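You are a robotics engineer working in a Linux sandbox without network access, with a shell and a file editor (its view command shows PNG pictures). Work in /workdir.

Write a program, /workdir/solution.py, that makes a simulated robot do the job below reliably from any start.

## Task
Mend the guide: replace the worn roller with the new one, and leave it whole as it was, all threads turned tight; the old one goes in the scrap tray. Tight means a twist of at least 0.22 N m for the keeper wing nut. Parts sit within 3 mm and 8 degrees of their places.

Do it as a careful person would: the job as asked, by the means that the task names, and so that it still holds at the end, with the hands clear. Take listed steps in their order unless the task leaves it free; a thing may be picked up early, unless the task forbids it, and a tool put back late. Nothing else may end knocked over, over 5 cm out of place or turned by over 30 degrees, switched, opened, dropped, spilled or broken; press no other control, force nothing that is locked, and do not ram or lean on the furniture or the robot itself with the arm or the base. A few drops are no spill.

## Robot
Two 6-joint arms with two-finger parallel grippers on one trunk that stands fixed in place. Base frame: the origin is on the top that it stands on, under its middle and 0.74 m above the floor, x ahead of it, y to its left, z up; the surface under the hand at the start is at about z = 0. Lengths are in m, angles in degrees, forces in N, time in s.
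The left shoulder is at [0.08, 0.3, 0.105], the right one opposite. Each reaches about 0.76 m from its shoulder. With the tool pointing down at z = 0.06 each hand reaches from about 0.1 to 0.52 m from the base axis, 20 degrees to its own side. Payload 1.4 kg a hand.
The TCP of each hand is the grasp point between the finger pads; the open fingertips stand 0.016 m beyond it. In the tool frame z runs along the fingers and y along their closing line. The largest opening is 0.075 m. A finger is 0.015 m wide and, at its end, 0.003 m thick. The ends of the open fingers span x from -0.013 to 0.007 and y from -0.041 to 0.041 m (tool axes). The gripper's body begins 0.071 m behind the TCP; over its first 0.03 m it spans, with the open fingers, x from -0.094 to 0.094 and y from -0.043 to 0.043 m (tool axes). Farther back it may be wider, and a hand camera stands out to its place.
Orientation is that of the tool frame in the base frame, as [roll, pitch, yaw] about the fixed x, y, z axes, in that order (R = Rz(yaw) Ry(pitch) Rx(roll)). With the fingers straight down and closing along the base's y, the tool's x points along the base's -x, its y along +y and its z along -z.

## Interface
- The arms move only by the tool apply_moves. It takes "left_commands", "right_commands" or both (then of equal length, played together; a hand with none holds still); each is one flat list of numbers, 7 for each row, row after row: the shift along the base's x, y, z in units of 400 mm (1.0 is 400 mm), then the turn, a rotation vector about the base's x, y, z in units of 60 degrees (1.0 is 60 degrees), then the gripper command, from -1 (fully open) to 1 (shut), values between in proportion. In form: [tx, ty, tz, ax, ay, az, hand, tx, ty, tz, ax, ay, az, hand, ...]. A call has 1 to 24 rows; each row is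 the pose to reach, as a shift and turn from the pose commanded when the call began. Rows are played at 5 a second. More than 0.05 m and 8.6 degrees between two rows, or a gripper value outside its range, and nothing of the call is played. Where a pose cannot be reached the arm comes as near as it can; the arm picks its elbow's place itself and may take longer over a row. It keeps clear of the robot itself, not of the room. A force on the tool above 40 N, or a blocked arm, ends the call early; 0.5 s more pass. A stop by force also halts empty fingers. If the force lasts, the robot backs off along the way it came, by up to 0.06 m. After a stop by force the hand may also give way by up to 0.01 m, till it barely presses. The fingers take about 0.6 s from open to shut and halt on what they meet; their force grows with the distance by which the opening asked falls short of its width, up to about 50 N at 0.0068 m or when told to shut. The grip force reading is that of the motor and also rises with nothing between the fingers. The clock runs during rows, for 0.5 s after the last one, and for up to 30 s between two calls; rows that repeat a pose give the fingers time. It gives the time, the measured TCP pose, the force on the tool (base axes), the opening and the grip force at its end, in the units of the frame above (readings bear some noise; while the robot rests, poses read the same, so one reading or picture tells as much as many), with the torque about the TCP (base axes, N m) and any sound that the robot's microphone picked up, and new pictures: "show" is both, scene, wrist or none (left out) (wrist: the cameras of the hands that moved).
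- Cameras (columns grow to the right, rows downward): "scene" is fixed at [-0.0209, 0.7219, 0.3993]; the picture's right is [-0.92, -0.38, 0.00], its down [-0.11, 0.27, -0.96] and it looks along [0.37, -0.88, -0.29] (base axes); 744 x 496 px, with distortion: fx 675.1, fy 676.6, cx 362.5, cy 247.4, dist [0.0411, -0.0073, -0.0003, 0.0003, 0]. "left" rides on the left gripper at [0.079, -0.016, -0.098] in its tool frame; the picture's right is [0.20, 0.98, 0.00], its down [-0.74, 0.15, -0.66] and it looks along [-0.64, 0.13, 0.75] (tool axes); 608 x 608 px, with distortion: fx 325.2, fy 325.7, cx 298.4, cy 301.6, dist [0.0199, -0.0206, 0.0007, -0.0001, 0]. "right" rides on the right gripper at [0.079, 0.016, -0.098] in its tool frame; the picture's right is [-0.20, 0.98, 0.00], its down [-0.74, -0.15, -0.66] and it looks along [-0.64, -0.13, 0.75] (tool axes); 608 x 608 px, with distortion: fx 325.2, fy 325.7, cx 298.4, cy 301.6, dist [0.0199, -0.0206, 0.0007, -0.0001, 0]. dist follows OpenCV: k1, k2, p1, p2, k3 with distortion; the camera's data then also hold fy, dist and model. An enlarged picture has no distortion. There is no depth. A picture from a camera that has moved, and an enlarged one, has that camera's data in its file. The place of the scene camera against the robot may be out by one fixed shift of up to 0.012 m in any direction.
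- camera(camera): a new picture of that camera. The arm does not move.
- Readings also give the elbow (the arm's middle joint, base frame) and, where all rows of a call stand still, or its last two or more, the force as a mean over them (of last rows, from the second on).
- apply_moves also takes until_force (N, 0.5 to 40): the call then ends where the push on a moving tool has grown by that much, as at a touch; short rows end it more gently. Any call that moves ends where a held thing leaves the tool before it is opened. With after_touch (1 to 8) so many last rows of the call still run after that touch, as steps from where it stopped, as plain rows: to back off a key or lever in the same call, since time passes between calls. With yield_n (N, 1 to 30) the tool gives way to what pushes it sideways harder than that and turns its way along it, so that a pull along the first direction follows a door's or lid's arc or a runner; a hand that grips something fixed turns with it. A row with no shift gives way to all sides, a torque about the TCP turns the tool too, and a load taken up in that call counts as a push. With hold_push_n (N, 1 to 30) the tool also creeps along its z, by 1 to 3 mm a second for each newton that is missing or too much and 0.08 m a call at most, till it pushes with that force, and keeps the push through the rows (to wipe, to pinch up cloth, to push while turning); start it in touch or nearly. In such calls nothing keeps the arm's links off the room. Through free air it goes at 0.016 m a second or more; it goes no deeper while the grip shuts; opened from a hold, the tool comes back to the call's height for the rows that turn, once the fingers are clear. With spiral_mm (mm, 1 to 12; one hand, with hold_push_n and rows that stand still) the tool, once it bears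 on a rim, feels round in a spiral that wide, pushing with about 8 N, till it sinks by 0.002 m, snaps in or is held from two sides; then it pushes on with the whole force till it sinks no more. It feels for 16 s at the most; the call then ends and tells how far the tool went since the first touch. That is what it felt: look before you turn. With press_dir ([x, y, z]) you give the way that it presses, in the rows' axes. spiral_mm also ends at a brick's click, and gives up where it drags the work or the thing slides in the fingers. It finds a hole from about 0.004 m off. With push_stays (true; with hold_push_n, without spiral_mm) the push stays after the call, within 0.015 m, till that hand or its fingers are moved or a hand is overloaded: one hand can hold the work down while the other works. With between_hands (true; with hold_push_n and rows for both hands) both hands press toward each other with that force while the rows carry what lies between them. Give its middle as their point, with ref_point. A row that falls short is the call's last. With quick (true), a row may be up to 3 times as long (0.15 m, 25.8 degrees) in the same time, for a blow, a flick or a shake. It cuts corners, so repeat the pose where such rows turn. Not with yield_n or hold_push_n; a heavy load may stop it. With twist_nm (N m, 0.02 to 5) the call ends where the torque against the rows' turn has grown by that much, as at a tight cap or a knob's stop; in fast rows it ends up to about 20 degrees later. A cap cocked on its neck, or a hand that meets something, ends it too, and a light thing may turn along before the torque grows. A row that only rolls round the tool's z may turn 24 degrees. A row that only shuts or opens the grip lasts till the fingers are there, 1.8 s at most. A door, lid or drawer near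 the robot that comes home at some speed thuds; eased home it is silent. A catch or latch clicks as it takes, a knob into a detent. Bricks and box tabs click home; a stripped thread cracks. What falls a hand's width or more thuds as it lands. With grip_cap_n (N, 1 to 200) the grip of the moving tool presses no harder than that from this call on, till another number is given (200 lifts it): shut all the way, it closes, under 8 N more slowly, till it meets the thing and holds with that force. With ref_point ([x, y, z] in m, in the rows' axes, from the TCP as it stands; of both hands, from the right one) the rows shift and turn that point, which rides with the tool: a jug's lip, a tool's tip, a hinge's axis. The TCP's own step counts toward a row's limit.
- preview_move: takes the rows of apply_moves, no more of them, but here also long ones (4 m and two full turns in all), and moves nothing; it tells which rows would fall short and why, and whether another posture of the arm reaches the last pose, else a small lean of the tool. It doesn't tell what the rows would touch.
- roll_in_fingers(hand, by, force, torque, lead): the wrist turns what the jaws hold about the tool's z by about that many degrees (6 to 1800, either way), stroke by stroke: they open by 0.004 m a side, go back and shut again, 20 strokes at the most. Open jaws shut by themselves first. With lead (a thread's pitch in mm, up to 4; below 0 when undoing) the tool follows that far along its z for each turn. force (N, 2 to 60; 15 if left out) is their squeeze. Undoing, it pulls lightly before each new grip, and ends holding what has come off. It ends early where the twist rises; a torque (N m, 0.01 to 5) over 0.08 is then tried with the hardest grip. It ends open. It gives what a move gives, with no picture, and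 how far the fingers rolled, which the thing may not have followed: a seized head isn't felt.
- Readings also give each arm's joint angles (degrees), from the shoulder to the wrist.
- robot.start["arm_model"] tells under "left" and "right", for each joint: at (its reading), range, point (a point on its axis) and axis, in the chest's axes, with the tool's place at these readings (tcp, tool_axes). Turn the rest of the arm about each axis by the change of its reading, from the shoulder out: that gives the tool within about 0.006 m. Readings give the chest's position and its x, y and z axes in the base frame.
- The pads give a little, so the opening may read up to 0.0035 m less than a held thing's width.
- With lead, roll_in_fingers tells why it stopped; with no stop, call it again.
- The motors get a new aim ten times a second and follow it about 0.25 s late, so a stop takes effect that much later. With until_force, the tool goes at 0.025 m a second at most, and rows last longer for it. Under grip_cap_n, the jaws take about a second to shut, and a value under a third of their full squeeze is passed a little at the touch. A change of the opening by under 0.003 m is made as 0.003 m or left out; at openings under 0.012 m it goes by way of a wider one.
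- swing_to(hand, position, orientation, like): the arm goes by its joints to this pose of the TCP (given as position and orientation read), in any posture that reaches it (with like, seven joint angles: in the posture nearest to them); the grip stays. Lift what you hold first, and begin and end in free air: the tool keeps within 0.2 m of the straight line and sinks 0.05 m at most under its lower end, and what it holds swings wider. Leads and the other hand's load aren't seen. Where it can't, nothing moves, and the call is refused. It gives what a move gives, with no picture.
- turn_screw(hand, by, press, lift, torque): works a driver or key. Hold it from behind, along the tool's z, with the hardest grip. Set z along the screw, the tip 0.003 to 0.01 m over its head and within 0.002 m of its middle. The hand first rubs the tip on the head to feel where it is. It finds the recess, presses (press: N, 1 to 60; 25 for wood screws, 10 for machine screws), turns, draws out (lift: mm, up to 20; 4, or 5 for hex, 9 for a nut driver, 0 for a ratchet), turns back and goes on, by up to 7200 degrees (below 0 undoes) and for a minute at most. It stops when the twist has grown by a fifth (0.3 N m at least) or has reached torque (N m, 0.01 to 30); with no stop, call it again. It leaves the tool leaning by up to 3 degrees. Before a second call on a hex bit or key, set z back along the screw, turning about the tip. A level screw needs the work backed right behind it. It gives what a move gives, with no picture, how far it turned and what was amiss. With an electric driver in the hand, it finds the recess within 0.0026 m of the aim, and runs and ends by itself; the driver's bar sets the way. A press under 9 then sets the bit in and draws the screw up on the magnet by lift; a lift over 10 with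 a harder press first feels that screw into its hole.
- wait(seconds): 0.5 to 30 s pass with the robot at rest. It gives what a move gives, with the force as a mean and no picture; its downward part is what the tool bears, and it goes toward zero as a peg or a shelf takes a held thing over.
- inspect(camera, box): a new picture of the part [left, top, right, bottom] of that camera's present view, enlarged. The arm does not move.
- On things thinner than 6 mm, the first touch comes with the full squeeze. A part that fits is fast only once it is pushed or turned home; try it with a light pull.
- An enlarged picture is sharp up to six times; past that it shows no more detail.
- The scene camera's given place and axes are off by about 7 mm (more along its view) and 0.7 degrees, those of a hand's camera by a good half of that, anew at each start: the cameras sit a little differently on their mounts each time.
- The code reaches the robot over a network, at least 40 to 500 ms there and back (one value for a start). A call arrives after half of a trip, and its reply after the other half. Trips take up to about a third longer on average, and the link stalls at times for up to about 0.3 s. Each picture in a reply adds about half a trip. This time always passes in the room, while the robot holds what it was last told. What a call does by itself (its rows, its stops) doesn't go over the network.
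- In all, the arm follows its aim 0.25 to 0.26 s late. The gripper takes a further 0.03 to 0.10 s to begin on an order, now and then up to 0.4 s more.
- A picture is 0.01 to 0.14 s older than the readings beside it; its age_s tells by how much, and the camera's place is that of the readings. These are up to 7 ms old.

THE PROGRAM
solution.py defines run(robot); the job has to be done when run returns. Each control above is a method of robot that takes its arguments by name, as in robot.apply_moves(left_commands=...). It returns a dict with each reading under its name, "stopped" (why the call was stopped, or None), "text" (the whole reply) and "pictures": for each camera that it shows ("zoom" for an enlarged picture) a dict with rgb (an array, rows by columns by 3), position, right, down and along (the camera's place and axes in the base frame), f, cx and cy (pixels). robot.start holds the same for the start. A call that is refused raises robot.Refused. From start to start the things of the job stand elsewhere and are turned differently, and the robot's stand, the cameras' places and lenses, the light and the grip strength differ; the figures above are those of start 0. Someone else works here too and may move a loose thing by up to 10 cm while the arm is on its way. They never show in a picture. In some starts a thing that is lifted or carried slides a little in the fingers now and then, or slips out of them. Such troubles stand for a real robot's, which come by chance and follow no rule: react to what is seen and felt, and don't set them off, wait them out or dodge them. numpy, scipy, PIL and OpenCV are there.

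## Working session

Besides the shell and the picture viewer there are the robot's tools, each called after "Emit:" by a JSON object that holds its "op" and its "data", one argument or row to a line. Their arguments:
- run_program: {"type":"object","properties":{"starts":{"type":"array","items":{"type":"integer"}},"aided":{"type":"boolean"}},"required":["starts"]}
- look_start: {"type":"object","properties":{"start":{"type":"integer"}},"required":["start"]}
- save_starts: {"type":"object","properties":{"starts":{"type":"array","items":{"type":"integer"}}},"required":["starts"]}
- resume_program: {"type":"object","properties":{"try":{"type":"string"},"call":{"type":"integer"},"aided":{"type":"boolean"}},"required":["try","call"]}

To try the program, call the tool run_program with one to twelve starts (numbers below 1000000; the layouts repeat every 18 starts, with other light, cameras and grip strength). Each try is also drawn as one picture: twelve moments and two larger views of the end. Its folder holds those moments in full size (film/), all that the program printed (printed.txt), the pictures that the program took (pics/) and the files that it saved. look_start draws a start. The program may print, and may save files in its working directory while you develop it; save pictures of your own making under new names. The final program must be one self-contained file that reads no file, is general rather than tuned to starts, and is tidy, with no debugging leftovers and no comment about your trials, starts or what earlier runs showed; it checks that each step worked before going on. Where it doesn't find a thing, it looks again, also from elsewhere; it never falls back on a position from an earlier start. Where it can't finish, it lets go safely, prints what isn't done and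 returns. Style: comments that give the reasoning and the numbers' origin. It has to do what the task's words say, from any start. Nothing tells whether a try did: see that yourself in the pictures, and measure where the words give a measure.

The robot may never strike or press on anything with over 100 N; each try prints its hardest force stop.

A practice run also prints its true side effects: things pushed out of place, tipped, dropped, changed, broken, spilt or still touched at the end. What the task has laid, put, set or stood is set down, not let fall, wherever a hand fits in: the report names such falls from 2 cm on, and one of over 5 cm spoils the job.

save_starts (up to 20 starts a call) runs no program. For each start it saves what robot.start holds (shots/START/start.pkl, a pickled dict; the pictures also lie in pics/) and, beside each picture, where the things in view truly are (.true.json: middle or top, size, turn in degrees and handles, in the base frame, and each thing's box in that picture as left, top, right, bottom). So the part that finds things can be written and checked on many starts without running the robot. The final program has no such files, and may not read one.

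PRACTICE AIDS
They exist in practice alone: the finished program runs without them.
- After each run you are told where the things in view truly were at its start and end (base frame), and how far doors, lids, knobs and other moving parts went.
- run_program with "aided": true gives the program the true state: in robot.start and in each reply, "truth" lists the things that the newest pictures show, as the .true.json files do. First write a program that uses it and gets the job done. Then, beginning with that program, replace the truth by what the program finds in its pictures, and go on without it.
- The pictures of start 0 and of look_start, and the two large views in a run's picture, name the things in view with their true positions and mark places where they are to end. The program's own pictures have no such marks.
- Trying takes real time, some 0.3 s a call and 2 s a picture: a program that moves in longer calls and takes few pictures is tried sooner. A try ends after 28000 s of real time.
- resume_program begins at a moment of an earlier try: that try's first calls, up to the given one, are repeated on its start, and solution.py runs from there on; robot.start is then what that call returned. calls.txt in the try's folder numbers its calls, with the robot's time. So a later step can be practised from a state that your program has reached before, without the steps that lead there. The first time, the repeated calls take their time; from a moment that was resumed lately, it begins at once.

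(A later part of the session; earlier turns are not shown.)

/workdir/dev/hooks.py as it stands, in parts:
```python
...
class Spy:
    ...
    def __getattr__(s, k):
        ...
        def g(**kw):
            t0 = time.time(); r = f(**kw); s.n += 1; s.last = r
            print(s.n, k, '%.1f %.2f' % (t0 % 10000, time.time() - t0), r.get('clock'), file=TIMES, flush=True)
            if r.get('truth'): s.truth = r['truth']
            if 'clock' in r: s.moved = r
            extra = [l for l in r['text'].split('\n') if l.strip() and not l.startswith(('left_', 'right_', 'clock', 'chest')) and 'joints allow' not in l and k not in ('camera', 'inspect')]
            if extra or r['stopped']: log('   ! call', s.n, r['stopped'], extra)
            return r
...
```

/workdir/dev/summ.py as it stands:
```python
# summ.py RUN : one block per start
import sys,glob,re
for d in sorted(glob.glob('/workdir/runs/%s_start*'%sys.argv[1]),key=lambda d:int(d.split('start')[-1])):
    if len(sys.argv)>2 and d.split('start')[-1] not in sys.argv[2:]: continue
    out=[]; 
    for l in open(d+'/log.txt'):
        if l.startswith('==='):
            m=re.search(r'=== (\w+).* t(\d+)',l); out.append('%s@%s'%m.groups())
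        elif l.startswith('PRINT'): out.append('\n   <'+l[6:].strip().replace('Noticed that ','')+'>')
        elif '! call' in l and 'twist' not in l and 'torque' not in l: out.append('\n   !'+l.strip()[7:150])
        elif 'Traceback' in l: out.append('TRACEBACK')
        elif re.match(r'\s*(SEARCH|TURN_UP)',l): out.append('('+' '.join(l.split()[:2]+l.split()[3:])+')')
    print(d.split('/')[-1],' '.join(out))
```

```bash
cd /workdir; python3 dev/summ.py 015
```

```text
015_start0 0@0 1@31 2@206 3@408 4@445 5@486 6@523 7@561 (SEARCH #236 new roller) (SEARCH #246 scrap tray) 8@653 9@707 (SEARCH #295 washer) 10@764 11@834 12@885 13@931 14@1137 
   !514 None ["left hand out of reach, approached as far as the arm can: row 1 (row 1: the arm can't take that pose from this posture; short by 0.0 
   <the arm met something on its way.> 15@1396 end@1402
015_start1 0@0 1@40 2@281 3@648 4@688 
   !240 stopped in row 7 (left hand): the held thing left the tool; the commanded pose is now the measured one ['stopped in row 7 (left hand): the  
   <the collar slipped out of the fingers.> (SEARCH #242 collar) 5@781 6@827 7@876 (SEARCH #295 new roller) (SEARCH #307 scrap tray) 8@975 
   <there is no way to take hold of the new roller.> (SEARCH #331 new roller) 9@1129 10@1172 11@1237 
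   !427 stopped in row 9 (left hand): the held thing left the tool; the commanded pose is now the measured one ['heard: thud', 'stopped in row 9 (l 
   <the collar slipped out of the fingers.> (SEARCH #429 collar) 
   <there is no way to take hold of the collar.> (SEARCH #445 collar) 12@1409 13@1464 
   !508 stopped in row 4 (left hand): the held thing left the tool; the commanded pose is now the measured one ['stopped in row 4 (left hand): the  
   <the wing nut slipped out of the fingers.> (SEARCH #510 wing nut) 14@1915 15@2185 end@2193
015_start2 0@0 1@32 2@240 3@517 4@552 5@584 6@625 7@672 (SEARCH #267 new roller) (SEARCH #277 scrap tray) 8@765 9@878 10@929 11@994 12@1060 13@1099 14@1417 15@1640 end@1646
015_start3 0@0 1@34 2@237 3@440 4@478 5@513 6@558 7@597 (SEARCH #227 new roller) (SEARCH #246 scrap tray) 8@761 9@852 10@898 11@957 12@1013 
   !383 stopped in row 8 (left hand): the held thing left the tool; the commanded pose is now the measured one ['heard: thud', 'stopped in row 8 (l 
   <the collar slipped out of the fingers.> (SEARCH #385 collar) 13@1085 14@1308 15@1542 end@1548
015_start4 0@0 1@34 2@243 3@485 4@520 5@555 6@599 7@643 (SEARCH #241 new roller) (SEARCH #252 scrap tray) 8@794 9@863 10@914 11@976 12@1031 13@1072 14@1319 15@1562 end@1569
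015_start8 0@0 1@31 2@218 3@405 4@435 5@473 6@514 7@552 (SEARCH #231 new roller) (SEARCH #242 scrap tray) 8@676 9@777 10@824 11@881 12@936 13@977 14@1224 15@1434 end@1440
015_start9 0@0 1@31 2@205 3@396 4@428 5@458 6@504 7@539 (SEARCH #232 new roller) 
   !257 stopped in row 15 (right hand): the arm was blocked (forearm on something outside); the commanded pose is now the measured one ['the right  
   <the arm met something on its way.> 
   !258 None ['hardest press of base, trunk or arm so far: 41 N', 'stops so far: 1'] 
   !259 None ['hardest press of base, trunk or arm so far: 41 N', 'stops so far: 1'] (SEARCH #259 new roller) 
   !260 None ['hardest press of base, trunk or arm so far: 41 N', 'stops so far: 1'] 
   !261 None ['hardest press of base, trunk or arm so far: 41 N', 'stops so far: 1'] (SEARCH #263 scrap tray) 
   !264 None ['hardest press of base, trunk or arm so far: 41 N', 'stops so far: 1'] 
   !265 None ['hardest press of base, trunk or arm so far: 41 N', 'stops so far: 1'] 
   !268 None ['hardest press of base, trunk or arm so far: 41 N', 'stops so far: 1'] 
   !269 None ['hardest press of base, trunk or arm so far: 41 N', 'stops so far: 1'] 
   !270 None ['hardest press of base, trunk or arm so far: 41 N', 'stops so far: 1'] 
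   !271 None ['hardest press of base, trunk or arm so far: 41 N', 'stops so far: 1'] 
   !274 None ['hardest press of base, trunk or arm so far: 41 N', 'stops so far: 1'] 
   !275 None ['hardest press of base, trunk or arm so far: 41 N', 'stops so far: 1'] 
   !276 None ['hardest press of base, trunk or arm so far: 41 N', 'stops so far: 1'] 
   !277 None ['hardest press of base, trunk or arm so far: 41 N', 'stops so far: 1'] 
   !278 None ['hardest press of base, trunk or arm so far: 41 N', 'stops so far: 1'] 
   !279 None ['hardest press of base, trunk or arm so far: 41 N', 'stops so far: 1'] 
   !280 None ['hardest press of base, trunk or arm so far: 41 N', 'stops so far: 1'] 
   !282 None ['hardest press of base, trunk or arm so far: 41 N', 'stops so far: 1'] 
   !284 None ['hardest press of base, trunk or arm so far: 41 N', 'stops so far: 1'] 
   !285 None ['hardest press of base, trunk or arm so far: 41 N', 'stops so far: 1'] 
   !286 None ['hardest press of base, trunk or arm so far: 41 N', 'stops so far: 1'] 
   !289 None ['hardest press of base, trunk or arm so far: 41 N', 'stops so far: 1'] 8@705 
   !290 None ['hardest press of base, trunk or arm so far: 41 N', 'stops so far: 1'] 
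   !291 None ['hardest press of base, trunk or arm so far: 41 N', 'stops so far: 1'] 
   !292 None ['hardest press of base, trunk or arm so far: 41 N', 'stops so far: 1'] 
   !293 None ['hardest press of base, trunk or arm so far: 41 N', 'stops so far: 1'] 
   !295 None ['hardest press of base, trunk or arm so far: 41 N', 'stops so far: 1'] 
   !296 None ['hardest press of base, trunk or arm so far: 41 N', 'stops so far: 1'] 
   !297 None ['hardest press of base, trunk or arm so far: 41 N', 'stops so far: 1'] 
   !298 None ['hardest press of base, trunk or arm so far: 41 N', 'stops so far: 1'] 
   !299 None ['hardest press of base, trunk or arm so far: 41 N', 'stops so far: 1'] 
   !300 None ['hardest press of base, trunk or arm so far: 41 N', 'stops so far: 1'] 
   !301 None ['hardest press of base, trunk or arm so far: 41 N', 'stops so far: 1'] 
   !304 None ['hardest press of base, trunk or arm so far: 41 N', 'stops so far: 1'] 
   !305 None ['hardest press of base, trunk or arm so far: 41 N', 'stops so far: 1'] 
   !306 None ['hardest press of base, trunk or arm so far: 41 N', 'stops so far: 1'] 
   !307 None ['hardest press of base, trunk or arm so far: 41 N', 'stops so far: 1'] 
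   !308 None ['hardest press of base, trunk or arm so far: 41 N', 'stops so far: 1'] 
   !309 None ['hardest press of base, trunk or arm so far: 41 N', 'stops so far: 1'] 
   !312 None ['hardest press of base, trunk or arm so far: 41 N', 'stops so far: 1'] 9@764 
   !313 None ['hardest press of base, trunk or arm so far: 41 N', 'stops so far: 1'] 
   !314 None ['hardest press of base, trunk or arm so far: 41 N', 'stops so far: 1'] 
   !316 None ['hardest press of base, trunk or arm so far: 41 N', 'stops so far: 1'] 
   !317 None ['hardest press of base, trunk or arm so far: 41 N', 'stops so far: 1'] 
   !318 None ['hardest press of base, trunk or arm so far: 41 N', 'stops so far: 1'] 
   !319 stopped in row 8 (left hand): the held thing left the tool; the commanded pose is now the measured one ['heard: thud', 'hardest press of ba 
   <the washer slipped out of the fingers.> 
   !320 None ['hardest press of base, trunk or arm so far: 41 N', 'stops so far: 1'] 
   !321 None ['hardest press of base, trunk or arm so far: 41 N', 'stops so far: 1'] (SEARCH #321 washer) 
   !322 None ['hardest press of base, trunk or arm so far: 41 N', 'stops so far: 1'] 
   !327 None ['hardest press of base, trunk or arm so far: 41 N', 'stops so far: 1'] 
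   !330 None ['hardest press of base, trunk or arm so far: 41 N', 'stops so far: 1'] 
   !332 None ['hardest press of base, trunk or arm so far: 41 N', 'stops so far: 1'] 
   !333 None ['hardest press of base, trunk or arm so far: 41 N', 'stops so far: 1'] 
   !334 None ['hardest press of base, trunk or arm so far: 41 N', 'stops so far: 1'] 
   !335 None ['hardest press of base, trunk or arm so far: 41 N', 'stops so far: 1'] 
   !336 None ['hardest press of base, trunk or arm so far: 41 N', 'stops so far: 1'] 
   !337 None ['hardest press of base, trunk or arm so far: 41 N', 'stops so far: 1'] 
   !340 None ['hardest press of base, trunk or arm so far: 41 N', 'stops so far: 1'] 
   !341 None ['hardest press of base, trunk or arm so far: 41 N', 'stops so far: 1'] 
   !342 None ['hardest press of base, trunk or arm so far: 41 N', 'stops so far: 1'] 
   !343 None ['hardest press of base, trunk or arm so far: 41 N', 'stops so far: 1'] 
   !344 None ['hardest press of base, trunk or arm so far: 41 N', 'stops so far: 1'] 
   !345 None ['hardest press of base, trunk or arm so far: 41 N', 'stops so far: 1'] 
   !346 None ['hardest press of base, trunk or arm so far: 41 N', 'stops so far: 1'] 
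   !349 None ['hardest press of base, trunk or arm so far: 41 N', 'stops so far: 1'] 
   !350 None ['hardest press of base, trunk or arm so far: 41 N', 'stops so far: 1'] 
   !351 None ['hardest press of base, trunk or arm so far: 41 N', 'stops so far: 1'] 
   !352 None ['hardest press of base, trunk or arm so far: 41 N', 'stops so far: 1'] 
   !353 None ['hardest press of base, trunk or arm so far: 41 N', 'stops so far: 1'] 
   !354 None ['hardest press of base, trunk or arm so far: 41 N', 'stops so far: 1'] 
   !357 None ['hardest press of base, trunk or arm so far: 41 N', 'stops so far: 1'] 
   !358 None ['hardest press of base, trunk or arm so far: 41 N', 'stops so far: 1'] 
   !359 None ['hardest press of base, trunk or arm so far: 41 N', 'stops so far: 1'] 
   !360 None ['hardest press of base, trunk or arm so far: 41 N', 'stops so far: 1'] 
   !361 None ['hardest press of base, trunk or arm so far: 41 N', 'stops so far: 1'] 
   !362 None ['hardest press of base, trunk or arm so far: 41 N', 'stops so far: 1'] 
   !363 None ['hardest press of base, trunk or arm so far: 41 N', 'stops so far: 1'] 
   !364 None ['hardest press of base, trunk or arm so far: 41 N', 'stops so far: 1'] 
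   !367 None ['hardest press of base, trunk or arm so far: 41 N', 'stops so far: 1'] 10@900 
   !368 None ['hardest press of base, trunk or arm so far: 41 N', 'stops so far: 1'] 
   !369 None ['hardest press of base, trunk or arm so far: 41 N', 'stops so far: 1'] 
   !371 None ['hardest press of base, trunk or arm so far: 41 N', 'stops so far: 1'] 
   !372 None ['hardest press of base, trunk or arm so far: 41 N', 'stops so far: 1'] 
   !373 None ['hardest press of base, trunk or arm so far: 41 N', 'stops so far: 1'] 
   !374 None ['hardest press of base, trunk or arm so far: 41 N', 'stops so far: 1'] 
   !375 None ['hardest press of base, trunk or arm so far: 41 N', 'stops so far: 1'] 
   !376 None ['hardest press of base, trunk or arm so far: 41 N', 'stops so far: 1'] 
   !377 None ['hardest press of base, trunk or arm so far: 41 N', 'stops so far: 1'] 
   !380 None ['hardest press of base, trunk or arm so far: 41 N', 'stops so far: 1'] 
   !381 None ['hardest press of base, trunk or arm so far: 41 N', 'stops so far: 1'] 
   !382 None ['hardest press of base, trunk or arm so far: 41 N', 'stops so far: 1'] 
   !383 None ['hardest press of base, trunk or arm so far: 41 N', 'stops so far: 1'] 
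   !384 None ['hardest press of base, trunk or arm so far: 41 N', 'stops so far: 1'] 
   !387 None ['hardest press of base, trunk or arm so far: 41 N', 'stops so far: 1'] 11@945 
   !388 None ['hardest press of base, trunk or arm so far: 41 N', 'stops so far: 1'] 
   !389 None ['hardest press of base, trunk or arm so far: 41 N', 'stops so far: 1'] 
   !391 None ['hardest press of base, trunk or arm so far: 41 N', 'stops so far: 1'] 
   !392 None ['hardest press of base, trunk or arm so far: 41 N', 'stops so far: 1'] 
   !393 None ['hardest press of base, trunk or arm so far: 41 N', 'stops so far: 1'] 
   !394 None ['hardest press of base, trunk or arm so far: 41 N', 'stops so far: 1'] 
   !395 None ['hardest press of base, trunk or arm so far: 41 N', 'stops so far: 1'] 
   !396 None ['hardest press of base, trunk or arm so far: 41 N', 'stops so far: 1'] 
   !399 None ['hardest press of base, trunk or arm so far: 41 N', 'stops so far: 1'] 
   !400 None ['hardest press of base, trunk or arm so far: 41 N', 'stops so far: 1'] 
   !401 None ['hardest press of base, trunk or arm so far: 41 N', 'stops so far: 1'] 
   !402 None ['hardest press of base, trunk or arm so far: 41 N', 'stops so far: 1'] 
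   !403 None ['hardest press of base, trunk or arm so far: 41 N', 'stops so far: 1'] 
   !404 None ['hardest press of base, trunk or arm so far: 41 N', 'stops so far: 1'] 
   !405 None ['hardest press of base, trunk or arm so far: 41 N', 'stops so far: 1'] 
   !406 None ['hardest press of base, trunk or arm so far: 41 N', 'stops so far: 1'] 
   !409 None ['hardest press of base, trunk or arm so far: 41 N', 'stops so far: 1'] 12@994 
   !410 None ['hardest press of base, trunk or arm so far: 41 N', 'stops so far: 1'] 
   !411 None ['hardest press of base, trunk or arm so far: 41 N', 'stops so far: 1'] 
   !413 None ['hardest press of base, trunk or arm so far: 41 N', 'stops so far: 1'] 
   !414 None ['hardest press of base, trunk or arm so far: 41 N', 'stops so far: 1'] 
   !415 None ['hardest press of base, trunk or arm so far: 41 N', 'stops so far: 1'] 
   !416 None ['hardest press of base, trunk or arm so far: 41 N', 'stops so far: 1'] 
   !417 None ['hardest press of base, trunk or arm so far: 41 N', 'stops so far: 1'] 
   !420 None ['hardest press of base, trunk or arm so far: 41 N', 'stops so far: 1'] 
   !421 None ['hardest press of base, trunk or arm so far: 41 N', 'stops so far: 1'] 
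   !422 None ['hardest press of base, trunk or arm so far: 41 N', 'stops so far: 1'] 
   !423 None ['hardest press of base, trunk or arm so far: 41 N', 'stops so far: 1'] 
   !424 None ['hardest press of base, trunk or arm so far: 41 N', 'stops so far: 1'] 
   !425 None ['hardest press of base, trunk or arm so far: 41 N', 'stops so far: 1'] 
   !428 None ['hardest press of base, trunk or arm so far: 41 N', 'stops so far: 1'] 13@1032 
   !429 None ['hardest press of base, trunk or arm so far: 41 N', 'stops so far: 1'] 
   !430 None ['hardest press of base, trunk or arm so far: 41 N', 'stops so far: 1'] 
   !431 None ['hardest press of base, trunk or arm so far: 41 N', 'stops so far: 1'] 
   !433 None ['hardest press of base, trunk or arm so far: 41 N', 'stops so far: 1'] 
   !434 None ['hardest press of base, trunk or arm so far: 41 N', 'stops so far: 1'] 
   !435 None ['hardest press of base, trunk or arm so far: 41 N', 'stops so far: 1'] 
   !436 None ['hardest press of base, trunk or arm so far: 41 N', 'stops so far: 1'] 
   !437 None ['hardest press of base, trunk or arm so far: 41 N', 'stops so far: 1'] 
   !438 None ['hardest press of base, trunk or arm so far: 41 N', 'stops so far: 1'] 
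   !441 None ['hardest press of base, trunk or arm so far: 41 N', 'stops so far: 1'] 
   !442 None ['hardest press of base, trunk or arm so far: 41 N', 'stops so far: 1'] 
   !443 None ['hardest press of base, trunk or arm so far: 41 N', 'stops so far: 1'] 
   !444 None ['hardest press of base, trunk or arm so far: 41 N', 'stops so far: 1'] 
   !445 None ['hardest press of base, trunk or arm so far: 41 N', 'stops so far: 1'] 
   !446 None ['hardest press of base, trunk or arm so far: 41 N', 'stops so far: 1'] 
   !447 None ['hardest press of base, trunk or arm so far: 41 N', 'stops so far: 1'] 
   !450 None ['hardest press of base, trunk or arm so far: 41 N', 'stops so far: 1'] 
   !451 None ['hardest press of base, trunk or arm so far: 41 N', 'stops so far: 1'] 
   !454 None ['hardest press of base, trunk or arm so far: 41 N', 'stops so far: 1'] 
   !455 None ['hardest press of base, trunk or arm so far: 41 N', 'stops so far: 1'] 
   !456 None ['hardest press of base, trunk or arm so far: 41 N', 'stops so far: 1'] 
   !459 None ['hardest press of base, trunk or arm so far: 41 N', 'stops so far: 1'] 
   !460 None ['hardest press of base, trunk or arm so far: 41 N', 'stops so far: 1'] 
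   !461 None ['hardest press of base, trunk or arm so far: 41 N', 'stops so far: 1'] 
   !464 None ['hardest press of base, trunk or arm so far: 41 N', 'stops so far: 1'] 
   !465 None ['hardest press of base, trunk or arm so far: 41 N', 'stops so far: 1'] 
   !468 None ['hardest press of base, trunk or arm so far: 41 N', 'stops so far: 1'] 
   !469 None ['hardest press of base, trunk or arm so far: 41 N', 'stops so far: 1'] 
   !472 None ['hardest press of base, trunk or arm so far: 41 N', 'stops so far: 1'] 
   !473 None ['hardest press of base, trunk or arm so far: 41 N', 'stops so far: 1'] 
   !476 None ['hardest press of base, trunk or arm so far: 41 N', 'stops so far: 1'] 
   !477 None ['hardest press of base, trunk or arm so far: 41 N', 'stops so far: 1'] 
   !478 None ['hardest press of base, trunk or arm so far: 41 N', 'stops so far: 1'] 
   !481 None ['hardest press of base, trunk or arm so far: 41 N', 'stops so far: 1'] 
   !482 None ['hardest press of base, trunk or arm so far: 41 N', 'stops so far: 1'] 
   !485 None ['hardest press of base, trunk or arm so far: 41 N', 'stops so far: 1'] 
   !486 None ['hardest press of base, trunk or arm so far: 41 N', 'stops so far: 1'] 
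   !489 None ['hardest press of base, trunk or arm so far: 41 N', 'stops so far: 1'] 
   !490 None ['hardest press of base, trunk or arm so far: 41 N', 'stops so far: 1'] 
   !493 None ['hardest press of base, trunk or arm so far: 41 N', 'stops so far: 1'] 
   !494 None ['hardest press of base, trunk or arm so far: 41 N', 'stops so far: 1'] 
   !497 None ['hardest press of base, trunk or arm so far: 41 N', 'stops so far: 1'] 
   !498 None ['hardest press of base, trunk or arm so far: 41 N', 'stops so far: 1'] 
   !499 None ['hardest press of base, trunk or arm so far: 41 N', 'stops so far: 1'] 
   !502 None ['hardest press of base, trunk or arm so far: 41 N', 'stops so far: 1'] 
   !503 None ['hardest press of base, trunk or arm so far: 41 N', 'stops so far: 1'] 
   !506 None ['hardest press of base, trunk or arm so far: 41 N', 'stops so far: 1'] 
   !507 None ['hardest press of base, trunk or arm so far: 41 N', 'stops so far: 1'] 
   !508 None ['hardest press of base, trunk or arm so far: 41 N', 'stops so far: 1'] 
   !511 None ['hardest press of base, trunk or arm so far: 41 N', 'stops so far: 1'] 
   !513 None ['hardest press of base, trunk or arm so far: 41 N', 'stops so far: 1'] 
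   !516 None ['hardest press of base, trunk or arm so far: 41 N', 'stops so far: 1'] 
   !518 None ['hardest press of base, trunk or arm so far: 41 N', 'stops so far: 1'] 
   !521 None ['hardest press of base, trunk or arm so far: 41 N', 'stops so far: 1'] 14@1262 
   !522 None ['hardest press of base, trunk or arm so far: 41 N', 'stops so far: 1'] 
   !523 None ['hardest press of base, trunk or arm so far: 41 N', 'stops so far: 1'] 
   !525 None ['hardest press of base, trunk or arm so far: 41 N', 'stops so far: 1'] 
   !526 None ['hardest press of base, trunk or arm so far: 41 N', 'stops so far: 1'] 
   !527 None ['hardest press of base, trunk or arm so far: 41 N', 'stops so far: 1'] 
   !528 None ['hardest press of base, trunk or arm so far: 41 N', 'stops so far: 1'] 
   !529 None ['hardest press of base, trunk or arm so far: 41 N', 'stops so far: 1'] 
   !532 None ['hardest press of base, trunk or arm so far: 41 N', 'stops so far: 1'] 
   !533 None ['hardest press of base, trunk or arm so far: 41 N', 'stops so far: 1'] 
   !534 None ['hardest press of base, trunk or arm so far: 41 N', 'stops so far: 1'] 
   !535 None ['hardest press of base, trunk or arm so far: 41 N', 'stops so far: 1'] 
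   !536 None ['hardest press of base, trunk or arm so far: 41 N', 'stops so far: 1'] 
   !537 None ['hardest press of base, trunk or arm so far: 41 N', 'stops so far: 1'] 
   !538 None ['hardest press of base, trunk or arm so far: 41 N', 'stops so far: 1'] 
   !539 None ['hardest press of base, trunk or arm so far: 41 N', 'stops so far: 1'] 
   !540 None ['hardest press of base, trunk or arm so far: 41 N', 'stops so far: 1'] 
   !543 None ['hardest press of base, trunk or arm so far: 41 N', 'stops so far: 1'] 
   !544 None ['hardest press of base, trunk or arm so far: 41 N', 'stops so far: 1'] 
   !547 None ['hardest press of base, trunk or arm so far: 41 N', 'stops so far: 1'] 
   !548 None ['hardest press of base, trunk or arm so far: 41 N', 'stops so far: 1'] 
   !551 None ['hardest press of base, trunk or arm so far: 41 N', 'stops so far: 1'] 
   !552 None ['hardest press of base, trunk or arm so far: 41 N', 'stops so far: 1'] 
   !555 None ['hardest press of base, trunk or arm so far: 41 N', 'stops so far: 1'] 
   !556 None ['hardest press of base, trunk or arm so far: 41 N', 'stops so far: 1'] 
   !559 None ['hardest press of base, trunk or arm so far: 41 N', 'stops so far: 1'] 
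   !560 None ['hardest press of base, trunk or arm so far: 41 N', 'stops so far: 1'] 
   !561 None ['hardest press of base, trunk or arm so far: 41 N', 'stops so far: 1'] 
   !564 None ['hardest press of base, trunk or arm so far: 41 N', 'stops so far: 1'] 
   !565 None ['hardest press of base, trunk or arm so far: 41 N', 'stops so far: 1'] 
   !568 None ['hardest press of base, trunk or arm so far: 41 N', 'stops so far: 1'] 
   !569 None ['hardest press of base, trunk or arm so far: 41 N', 'stops so far: 1'] 
   !572 None ['hardest press of base, trunk or arm so far: 41 N', 'stops so far: 1'] 
   !573 None ['hardest press of base, trunk or arm so far: 41 N', 'stops so far: 1'] 
   !576 None ['hardest press of base, trunk or arm so far: 41 N', 'stops so far: 1'] 
   !577 None ['hardest press of base, trunk or arm so far: 41 N', 'stops so far: 1'] 
   !580 None ['hardest press of base, trunk or arm so far: 41 N', 'stops so far: 1'] 
   !581 None ['hardest press of base, trunk or arm so far: 41 N', 'stops so far: 1'] 
   !582 None ['hardest press of base, trunk or arm so far: 41 N', 'stops so far: 1'] 
   !585 None ['hardest press of base, trunk or arm so far: 41 N', 'stops so far: 1'] 
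   !586 None ['hardest press of base, trunk or arm so far: 41 N', 'stops so far: 1'] 
   !589 None ['hardest press of base, trunk or arm so far: 41 N', 'stops so far: 1'] 
   !590 None ['hardest press of base, trunk or arm so far: 41 N', 'stops so far: 1'] 
   !593 None ['hardest press of base, trunk or arm so far: 41 N', 'stops so far: 1'] 
   !594 None ['hardest press of base, trunk or arm so far: 41 N', 'stops so far: 1'] 
   !595 None ['hardest press of base, trunk or arm so far: 41 N', 'stops so far: 1'] 
   !598 None ['hardest press of base, trunk or arm so far: 41 N', 'stops so far: 1'] 
   !600 None ['hardest press of base, trunk or arm so far: 41 N', 'stops so far: 1'] 
   !603 None ['hardest press of base, trunk or arm so far: 41 N', 'stops so far: 1'] 
   !604 None ['hardest press of base, trunk or arm so far: 41 N', 'stops so far: 1'] 
   !606 None ['hardest press of base, trunk or arm so far: 41 N', 'stops so far: 1'] 
   !609 None ['hardest press of base, trunk or arm so far: 41 N', 'stops so far: 1'] 15@1483 
   !610 None ['hardest press of base, trunk or arm so far: 41 N', 'stops so far: 1'] 
   !611 None ['hardest press of base, trunk or arm so far: 41 N', 'stops so far: 1'] end@1490
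015_start11 0@0 1@35 2@246 3@513 4@552 5@589 6@639 7@694 (SEARCH #252 new roller) (SEARCH #262 scrap tray) 8@830 9@893 10@945 11@1012 12@1074 
   !395 stopped in row 7 (left hand): the held thing left the tool; the commanded pose is now the measured one ['stopped in row 7 (left hand): the  
   <the collar slipped out of the fingers.> (SEARCH #397 collar) 13@1152 14@1420 15@1695 end@1702
015_start12 0@0 1@31 2@220 3@449 4@488 5@520 6@567 7@608 (SEARCH #250 new roller) (SEARCH #261 scrap tray) 8@728 9@781 10@820 11@865 12@920 13@971 14@1214 15@1491 end@1498
015_start13 0@0 1@31 2@215 3@404 4@436 5@466 6@507 7@546 (SEARCH #232 new roller) (SEARCH #236 scrap tray) 8@660 9@714 10@757 11@810 12@861 13@901 14@1104 15@1306 end@1312
015_start14 0@0 1@31 2@211 3@415 4@447 5@478 6@518 7@564 (SEARCH #236 new roller) (SEARCH #247 scrap tray) 8@659 9@713 10@759 11@826 12@883 13@927 14@1149 
   !479 stopped in row 5 (left hand): the held thing left the tool; the commanded pose is now the measured one ['stopped in row 5 (left hand): the  
   <the wing nut slipped out of the fingers.> (SEARCH #481 wing nut) 15@1384 end@1391
015_start17 0@0 1@31 
   !120 stopped in row 18 (left hand): the held thing left the tool; the commanded pose is now the measured one ['stopped in row 18 (left hand): th 
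   <the wing nut slipped out of the fingers.> (SEARCH #122 wing nut) 2@323 3@609 4@646 5@680 
   !280 stopped in row 14 (left hand): the held thing left the tool; the commanded pose is now the measured one ['stopped in row 14 (left hand): th 
   <the keeper plate slipped out of the fingers.> (SEARCH #282 keeper plate) 6@758 7@792 (SEARCH #322 new roller) 
   <the new roller is nowhere to be seen.> (SEARCH #362 new roller) (SEARCH #375 scrap tray) 8@1059 (SEARCH #416 new roller) 9@1145 10@1196 11@1254 12@1307 13@1354 14@1705 15@2019 end@2026
```

```bash
cd /workdir && for s in 0 14 17; do echo "--- $s"; awk '/^=== 1[34]/{p=1} p' runs/015_start$s/log.txt | grep -E "^===|twist|fit nut" | grep -B1 -A1 -E "twist|===" | cut -c1-210 | sed 's/true mid.*err/err/' ; done
```

```text
--- 0
=== 13 screw on and tighten a wing nut #387 t931 real 2162
    fit nut #390 0.74 v1.0 moved [-0.7 0.0 0.2 | -0.1 0.0 0.2] (-13.0 270.9 10.2 yaw 10.5 tilt 0.9) err [-2.0 1.7 0.2]
--
fit nut #454 0.74 v1.0 moved [-0.4 -0.7 0.1 | -0.0 0.3 7.9] (-0.4 -44.7 100.8 yaw -122.8 tilt 0.3) err [-0.4 -0.6 -0.2]
turn rows 46 yaw -134.2 lag [-2.0 -1.3 -0.5 | -1.0 0.6 1.8] #456 t 1100 F [-2.7, 1.1, 0.0] M [0.01, 0.15, 0.05] gap 16.5 gf 49 {'twist_nm': 0.45}
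fit nut #459 0.72 v1.0 moved [0.1 -0.2 0.2 | 0.1 0.3 18.7] (0.1 -44.2 100.5 yaw -115.5 tilt 0.3) err [0.1 -0.2 0.5]
turn rows 51 yaw -85.9 lag [0.0 0.0 0.0 | 0.0 0.0 0.0] #462 t 1120 F [-0.1, -0.1, 0.4] M [0.08, 0.05, -0.01] gap 16.5 gf 50 {'twist_nm': 0.45}
fit nut #465 0.82 v1.0 moved [0.8 0.3 0.8 | -0.0 -0.0 23.5] (0.8 -43.7 100.8 yaw -62.3 tilt 0.0) err [0.8 0.3 0.8]
turn rows 21 yaw -87.8 lag [0.0 0.0 0.0 | 0.0 0.0 0.0] #467 t 1132 F [0.1, 0.4, -0.5] M [0.04, 0.11, -0.13] gap 16.5 gf 50 {'twist_nm': 0.45}
fit nut #470 0.80 v1.0 moved [0.1 -0.9 -0.0 | 0.0 -0.0 22.8] (0.1 -44.9 100.7 yaw -65.0 tilt 0.0) err [0.1 -0.9 0.7]
=== 14 screw on and tighten a wing nut #471 t1137 real 2742
    fit nut #474 0.73 v1.0 moved [-0.5 0.6 0.2 | -0.2 0.0 0.1] (-17.3 196.5 9.9 yaw -6.6 tilt 0.6) err [-0.3 1.4 -0.1]
--
fit nut #556 0.74 v1.0 moved [-0.4 -0.3 0.1 | -0.2 0.5 -0.6] (-0.4 43.7 101.0 yaw -120.2 tilt 0.6) err [-0.3 -0.2 -0.0]
turn rows 46 yaw -123.1 lag [-1.4 0.5 -1.7 | -0.2 0.2 1.8] #558 t 1352 F [-2.2, 0.6, 0.5] M [-0.14, -0.12, 0.06] gap 17.5 gf 50 {'twist_nm': 0.45}
fit nut #561 0.75 v1.0 moved [-0.4 -0.3 0.0 | -0.2 0.5 1.1] (-0.4 43.7 100.4 yaw -122.0 tilt 0.5) err [-0.3 -0.3 0.4]
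turn rows 49 yaw -76.2 lag [0.0 0.0 0.0 | 0.0 0.0 0.0] #563 t 1369 F [-0.1, -0.3, -0.7] M [-0.05, 0.05, -0.02] gap 16.5 gf 50 {'twist_nm': 0.45}
fit nut #569 0.79 v1.0 moved [-0.2 0.8 0.0 | 0.1 0.0 21.7] (-0.2 44.8 100.0 yaw -54.5 tilt 0.1) err [-0.2 0.8 0.0]
turn rows 21 yaw -78.6 lag [0.0 0.0 0.0 | 0.0 0.0 0.0] #571 t 1391 F [1.0, 0.4, -0.4] M [0.04, 0.07, -0.22] gap 16.5 gf 50 {'twist_nm': 0.45}
fit nut #574 0.77 v1.0 moved [-0.2 0.7 0.2 | 0.2 -0.1 21.9] (-0.2 44.7 100.2 yaw -56.7 tilt 0.2) err [-0.2 0.7 0.2]
=== 15 draw the hands back #575 t1396 real 3450
=== end #577 t1402 real 3458
--- 14
=== 13 screw on and tighten a wing nut #385 t927 real 2082
    fit nut #388 0.77 v1.0 moved [2.8 -0.9 0.5 | -0.1 0.0 -0.1] (-11.4 268.0 9.9 yaw 9.9 tilt 0.5) err [0.7 1.0 -0.1]
--
fit nut #457 0.74 v1.0 moved [-0.1 -0.0 -0.1 | -0.2 0.8 0.7] (-0.1 -44.0 100.7 yaw -128.5 tilt 0.8) err [0.0 0.0 -0.3]
turn rows 46 yaw -132.0 lag [0.8 -0.2 -1.8 | -0.9 0.9 2.1] #459 t 1111 F [0.7, -0.8, 0.3] M [0.31, 0.41, 0.06] gap 17.8 gf 51 {'twist_nm': 0.45}
fit nut #462 0.75 v1.0 moved [-0.1 -0.0 -0.1 | -0.2 0.8 2.7] (-0.1 -44.0 99.9 yaw -129.3 tilt 0.8) err [0.1 0.0 -0.1]
turn rows 49 yaw -85.9 lag [0.0 0.0 0.0 | 0.0 0.0 0.0] #464 t 1127 F [1.2, -0.9, 0.6] M [0.02, 0.27, 0.04] gap 16.4 gf 51 {'twist_nm': 0.45}
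fit nut #467 0.46 v1.0 moved [2.3 1.6 1.0 | 0.1 0.0 4.3] (2.3 -42.4 101.0 yaw -81.6 tilt 0.1) err [2.3 1.6 1.0]
fit nut #467 0.84 v1.0 moved [2.3 1.6 1.0 | -0.0 -0.1 -36.7] (2.3 -42.4 101.0 yaw -62.6 tilt 0.1) err [2.3 1.6 1.0]
turn rows 21 yaw -131.2 lag [0.0 0.0 0.0 | 0.0 0.0 0.0] #469 t 1144 F [0.8, -1.0, 0.5] M [0.42, 0.28, -0.19] gap 16.8 gf 51 {'twist_nm': 0.45}
fit nut #472 0.80 v1.0 moved [2.0 0.1 0.3 | -0.3 -0.2 20.9] (2.0 -43.9 101.0 yaw -110.3 tilt 0.3) err [2.0 0.2 1.0]
=== 14 screw on and tighten a wing nut #473 t1149 real 2703
    fit nut #476 0.78 v1.0 moved [3.3 1.0 -0.2 | -0.0 0.2 0.1] (-12.9 196.0 9.3 yaw -5.1 tilt 0.5) err [2.2 -0.1 -0.7]
--
fit nut #555 0.79 v1.0 moved [-0.5 0.2 -0.0 | -0.2 0.2 -8.4] (-0.5 44.2 100.8 yaw -126.9 tilt 0.3) err [-0.4 0.2 0.8]
turn rows 45 yaw -85.1 lag [0.0 0.0 0.0 | 0.0 0.0 0.0] #557 t 1366 F [0.6, 1.2, -0.7] M [-0.03, 0.05, 0.11] gap 16.5 gf 51 {'twist_nm': 0.45}
fit nut #560 0.83 v1.0 moved [0.4 1.9 -0.1 | 0.1 -0.0 23.9] (0.4 45.9 100.2 yaw -61.2 tilt 0.1) err [0.4 1.9 0.2]
turn rows 19 yaw -84.2 lag [0.0 0.0 0.0 | 0.0 0.0 0.0] #562 t 1379 F [0.1, 0.1, -0.1] M [-0.03, 0.11, 0.11] gap 16.4 gf 51 {'twist_nm': 0.45}
fit nut #565 0.80 v1.0 moved [-0.4 1.5 0.1 | 0.1 -0.1 22.8] (-0.4 45.5 100.2 yaw -61.4 tilt 0.1) err [-0.4 1.5 0.2]
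=== 15 draw the hands back #566 t1384 real 3332
=== end #568 t1391 real 3340
--- 17
=== 13 screw on and tighten a wing nut #533 t1354 real 2805
    fit nut #536 0.84 v1.0 moved [1.7 -0.7 0.0 | -0.2 0.0 0.0] (-71.5 239.8 10.4 yaw 2.5 tilt 0.5) err [-1.4 0.8 0.4]
--
fit nut #636 0.80 v1.0 moved [0.4 -0.1 0.1 | -0.1 1.1 20.5] (0.4 -44.1 101.0 yaw -109.6 tilt 1.1) err [0.6 -0.0 -0.0]
turn rows 6 yaw -130.6 lag [0.6 -0.3 -0.0 | -0.4 -0.2 1.7] #638 t 1624 F [-1.3, 0.4, -0.5] M [0.23, 0.31, 0.05] gap 17.7 gf 50 {'twist_nm': 0.45}
fit nut #641 0.81 v1.0 moved [0.3 -0.0 0.0 | -0.3 1.1 -1.0] (0.3 -44.0 100.9 yaw -131.6 tilt 1.1) err [0.6 0.0 -0.1]
turn rows 46 yaw -130.6 lag [1.7 1.2 -0.2 | -0.8 -0.0 1.7] #643 t 1643 F [-1.0, 1.1, -3.6] M [0.13, 0.26, 0.06] gap 17.7 gf 50 {'twist_nm': 0.45}
fit nut #647 0.82 v1.0 moved [0.3 -0.0 -0.1 | -0.2 1.1 -1.3] (0.3 -44.0 100.2 yaw -131.9 tilt 1.1) err [0.6 0.0 0.2]
turn rows 48 yaw -86.8 lag [0.0 0.0 0.0 | 0.0 0.0 0.0] #649 t 1662 F [1.2, 0.4, 0.2] M [0.0, 0.37, 0.02] gap 16.5 gf 50 {'twist_nm': 0.45}
fit nut #652 0.86 v1.0 moved [3.0 0.7 1.2 | -0.1 -0.0 23.0] (3.0 -43.3 101.2 yaw -63.9 tilt 0.1) err [3.0 0.7 1.2]
--
fit nut #662 0.82 v1.0 moved [1.8 -0.8 -0.1 | -0.2 0.6 34.7] (1.8 -44.8 100.9 yaw -90.3 tilt 0.6) err [2.1 -0.6 0.9]
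turn rows 11 yaw -116.9 lag [0.0 0.0 0.0 | 0.0 0.0 0.0] #664 t 1700 F [1.9, -0.5, 0.0] M [0.16, 0.18, 0.06] gap 16.8 gf 50 {'twist_nm': 0.45}
fit nut #667 0.81 v1.0 moved [3.3 0.0 0.2 | -0.2 -0.1 26.4] (3.3 -44.0 101.1 yaw -90.4 tilt 0.2) err [3.5 0.2 1.1]
=== 14 screw on and tighten a wing nut #668 t1705 real 3664
    fit nut #671 0.82 v1.0 moved [1.1 1.0 -1.2 | 0.3 0.5 0.0] (-16.4 195.1 9.4 yaw 14.3 tilt 0.6) err [4.1 1.5 -0.6]
--
fit nut #773 0.83 v1.0 moved [-0.6 -0.2 -0.2 | -0.2 0.2 -1.7] (-0.6 43.8 100.8 yaw -120.5 tilt 0.3) err [0.3 -0.0 -0.2]
turn rows 46 yaw -120.2 lag [-0.7 1.1 -0.5 | -0.9 -0.2 2.2] #775 t 1985 F [-0.4, 0.7, 0.9] M [0.15, 0.3, 0.03] gap 17.5 gf 50 {'twist_nm': 0.45}
fit nut #778 0.83 v1.0 moved [-0.9 -0.6 -0.2 | -0.2 0.3 -2.3] (-0.9 43.4 100.0 yaw -122.5 tilt 0.4) err [-0.1 -0.5 0.0]
turn rows 48 yaw -78.1 lag [0.0 0.0 0.0 | 0.0 0.0 0.0] #780 t 2002 F [0.2, -0.4, 0.8] M [-0.04, 0.12, 0.12] gap 16.5 gf 50 {'twist_nm': 0.45}
fit nut #783 0.87 v1.0 moved [-1.8 -0.3 0.2 | 0.2 -0.0 24.1] (-1.8 43.7 100.2 yaw -54.1 tilt 0.2) err [-1.0 -0.3 0.2]
turn rows 20 yaw -78.6 lag [0.0 0.0 0.0 | 0.0 0.0 0.0] #785 t 2014 F [1.3, 1.3, 0.4] M [-0.14, 0.06, -0.05] gap 16.5 gf 50 {'twist_nm': 0.45}
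fit nut #788 0.84 v1.0 moved [-1.2 0.1 -0.0 | 0.1 0.0 23.0] (-1.2 44.1 100.1 yaw -55.7 tilt 0.1) err [-0.5 0.1 0.1]
=== 15 draw the hands back #789 t2019 real 4393
=== end #791 t2026 real 4400
```

```bash
cd /workdir && sed -i "s/ and 'joints allow' not in l/ and 'joints allow' not in l and 'so far' not in l/" dev/hooks.py && sed -i "s/elif '! call' in l and/elif '! call' in l and not re.search(r\"None \\\\['hardest\", l) and/" dev/summ.py && grep -n "#46[2-9]\|call 46[2-9]\|#47[0-2]" runs/015_start14/log.txt | cut -c1-330; echo; grep -n "#6[45][0-9]\|call 6[456][0-9]\|#66[0-7]" runs/015_start17/log.txt | tail -22 | cut -c1-260; ls runs/015_start14 | grep -v "^o\|^ck"; grep -h heard runs/015_*/log.txt | grep -o "heard: [^']*" | sort | uniq -c
```

```text
573:fit guide #462 0.56 v0.2 moved [-0.2 -0.5 -0.0 | 0.0 -0.2 -0.0]
574:fit nut #462 0.75 v1.0 moved [-0.1 -0.0 -0.1 | -0.2 0.8 2.7] (-0.1 -44.0 99.9 yaw -129.3 tilt 0.8) true mid [0.0 -44.0 111.0] yaw 51 tilt 0 err [0.1 0.0 -0.1]
575:   ! call 464 stopped in row 14 (left hand): the torque grew by the amount asked; the commanded pose is now the measured one ['stopped in row 14 (left hand): the torque grew by the amount asked; the commanded pose is now the measured one']
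576:turn rows 49 yaw -85.9 lag [0.0 0.0 0.0 | 0.0 0.0 0.0] #464 t 1127 F [1.2, -0.9, 0.6] M [0.02, 0.27, 0.04] gap 16.4 gf 51 {'twist_nm': 0.45}
577:settle tip [0.6 -44.2 104.1] miss [0.4 -0.1 -0.4 | 0.2 0.1 0.2] #465 t 1131 F [-0.5, -0.4, 0.3] M [0.01, -0.02, -0.01] gap 62.1 gf 0 sag [-0.1  0.2 -0.4  0.1 -0.2 -0.1]
578:fit guide #467 0.32 v0.1 moved [1.8 1.5 1.9 | 0.1 -0.6 -0.1]
579:fit nut #467 0.46 v1.0 moved [2.3 1.6 1.0 | 0.1 0.0 4.3] (2.3 -42.4 101.0 yaw -81.6 tilt 0.1) true mid [0.0 -44.0 111.0] yaw -63 tilt 0 err [2.3 1.6 1.0]
580:fit nut #467 0.84 v1.0 moved [2.3 1.6 1.0 | -0.0 -0.1 -36.7] (2.3 -42.4 101.0 yaw -62.6 tilt 0.1) true mid [0.0 -44.0 111.0] yaw -63 tilt 0 err [2.3 1.6 1.0]
581:settle tip [-0.2 -44.0 103.7] miss [-0.3 0.1 -1.8 | 0.3 0.3 -0.0] #468 t 1136 F [0.1, -0.4, -0.2] M [-0.02, -0.01, 0.02] gap 62.1 gf 0 sag [-0.1  0.1 -0.4  0.1 -0.3 -0.1]
582:   ! call 469 stopped in row 21 (left hand): the torque grew by the amount asked; the commanded pose is now the measured one ['stopped in row 21 (left hand): the torque grew by the amount asked; the commanded pose is now the measured one']
583:turn rows 21 yaw -131.2 lag [0.0 0.0 0.0 | 0.0 0.0 0.0] #469 t 1144 F [0.8, -1.0, 0.5] M [0.42, 0.28, -0.19] gap 16.8 gf 51 {'twist_nm': 0.45}
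584:slide tip [0.6 -46.1 128.4] miss [-0.0 0.0 -2.3 | -1.2 -1.5 1.8] #470 t 1147 F [0.4, 0.0, -0.1] M [0.03, 0.01, -0.03] gap 39.8 gf 0
585:fit guide #472 0.31 v0.2 moved [1.8 -0.2 0.6 | -0.4 -0.6 -0.5]
586:fit nut #472 0.80 v1.0 moved [2.0 0.1 0.3 | -0.3 -0.2 20.9] (2.0 -43.9 101.0 yaw -110.3 tilt 0.3) true mid [0.0 -44.0 111.0] yaw -110 tilt 0 err [2.0 0.2 1.0]

1043:fit nut #647 0.82 v1.0 moved [0.3 -0.0 -0.1 | -0.2 1.1 -1.3] (0.3 -44.0 100.2 yaw -131.9 tilt 1.1) true mid [0.0 -44.0 111.0] yaw 48 tilt 0 err [0.6 0.0 0.2]
1044:   ! call 649 stopped in row 13 (left hand): the torque grew by the amount asked; the commanded pose is now the measured one ['stopped in row 13 (left hand): the torque grew by the amount asked; the commanded pose is now the measured one']
1045:turn rows 48 yaw -86.8 lag [0.0 0.0 0.0 | 0.0 0.0 0.0] #649 t 1662 F [1.2, 0.4, 0.2] M [0.0, 0.37, 0.02] gap 16.5 gf 50 {'twist_nm': 0.45}
1046:settle tip [1.1 -44.3 106.4] miss [1.1 -0.2 1.9 | 0.0 -0.3 0.4] #650 t 1666 F [0.8, -0.8, 0.5] M [0.04, -0.01, 0.01] gap 62.0 gf 0 sag [-0.1 -0.  -0.4  0.1  0.   0. ]
1047:fit guide #652 0.49 v0.2 moved [2.8 0.7 1.5 | 0.0 -0.5 -0.3]
1048:fit nut #652 0.86 v1.0 moved [3.0 0.7 1.2 | -0.1 -0.0 23.0] (3.0 -43.3 101.2 yaw -63.9 tilt 0.1) true mid [0.0 -44.0 111.0] yaw -64 tilt 0 err [3.0 0.7 1.2]
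1049:settle tip [0.3 -44.1 107.0] miss [0.3 -0.1 1.2 | 0.0 -0.1 0.3] #653 t 1671 F [0.2, -0.7, 0.0] M [0.03, -0.01, -0.02] gap 62.0 gf 0 sag [-0.1 -0.  -0.3  0.  -0.  -0. ]
1050:turn rows 4 yaw -129.9 lag [2.6 3.7 2.6 | -0.6 -0.3 12.4] #654 t 1673 F [-2.0, 1.5, 0.4] M [-0.27, -0.04, 1.46] gap 21.3 gf 30 
1051:settle tip [0.9 -43.9 103.5] miss [0.8 0.1 -2.2 | 0.3 0.1 0.3] #655 t 1678 F [-0.4, 0.0, -0.8] M [0.0, -0.01, -0.02] gap 61.5 gf 0 sag [-0.1 -0.  -0.3  0.  -0.1 -0.1]
1052:fit guide #657 0.40 v0.1 moved [3.0 0.6 1.0 | -0.1 -0.4 -0.9]
1053:fit nut #657 0.82 v1.0 moved [2.5 0.9 -0.1 | 0.0 0.1 -26.1] (2.5 -43.1 101.1 yaw -89.9 tilt 0.1) true mid [-0.2 -44.1 111.0] yaw -90 tilt 0 err [2.8 1.0 1.1]
1054:settle tip [0.8 -43.9 105.7] miss [0.7 0.1 0.1 | 0.0 0.0 0.4] #658 t 1683 F [0.9, 0.4, -0.9] M [0.01, 0.0, -0.02] gap 61.5 gf 0 sag [-0.1 -0.1 -0.3  0.  -0.1 -0.1]
1055:turn rows 3 yaw -125.0 lag [3.0 2.8 0.0 | -0.3 -0.9 7.3] #659 t 1685 F [-2.0, 1.0, -0.2] M [-0.11, 0.02, 0.93] gap 19.5 gf 20 
1056:settle tip [-0.0 -44.7 107.1] miss [-0.1 -0.6 1.6 | -0.1 0.3 -0.0] #660 t 1690 F [1.5, -1.0, 0.5] M [0.0, 0.01, 0.01] gap 61.7 gf 0 sag [-0.1 -0.1 -0.2  0.  -0.1 -0.2]
1057:fit guide #662 0.43 v0.2 moved [2.0 -0.8 0.9 | -0.1 -0.4 -0.6]
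1058:fit nut #662 0.82 v1.0 moved [1.8 -0.8 -0.1 | -0.2 0.6 34.7] (1.8 -44.8 100.9 yaw -90.3 tilt 0.6) true mid [-0.2 -44.1 111.0] yaw -90 tilt 0 err [2.1 -0.6 0.9]
1059:settle tip [-0.0 -43.2 105.9] miss [-0.1 0.9 0.4 | -0.0 -0.3 0.2] #663 t 1696 F [-1.0, 1.4, 0.1] M [-0.02, -0.04, 0.04] gap 61.7 gf 0 sag [-0.1 -0.2 -0.  -0.1 -0.1 -0.2]
1060:   ! call 664 stopped in row 11 (left hand): the torque grew by the amount asked; the commanded pose is now the measured one ['stopped in row 11 (left hand): the torque grew by the amount asked; the commanded pose is now the measured one']
1061:turn rows 11 yaw -116.9 lag [0.0 0.0 0.0 | 0.0 0.0 0.0] #664 t 1700 F [1.9, -0.5, 0.0] M [0.16, 0.18, 0.06] gap 16.8 gf 50 {'twist_nm': 0.45}
1062:slide tip [5.5 -43.1 134.4] miss [1.6 -0.8 -0.3 | -0.8 -0.7 0.8] #665 t 1703 F [0.1, -0.1, -1.0] M [0.06, -0.03, 0.02] gap 39.8 gf 0
1063:fit guide #667 0.49 v0.2 moved [3.6 -0.5 0.5 | -0.2 -0.6 -0.9]
1064:fit nut #667 0.81 v1.0 moved [3.3 0.0 0.2 | -0.2 -0.1 26.4] (3.3 -44.0 101.1 yaw -90.4 tilt 0.2) true mid [-0.2 -44.1 111.0] yaw -90 tilt 0 err [3.5 0.2 1.1]
calls.txt
film
film.png
log.txt
pics
printed.txt
record.pkl
solution.py
times.txt
      3 heard: thud
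```

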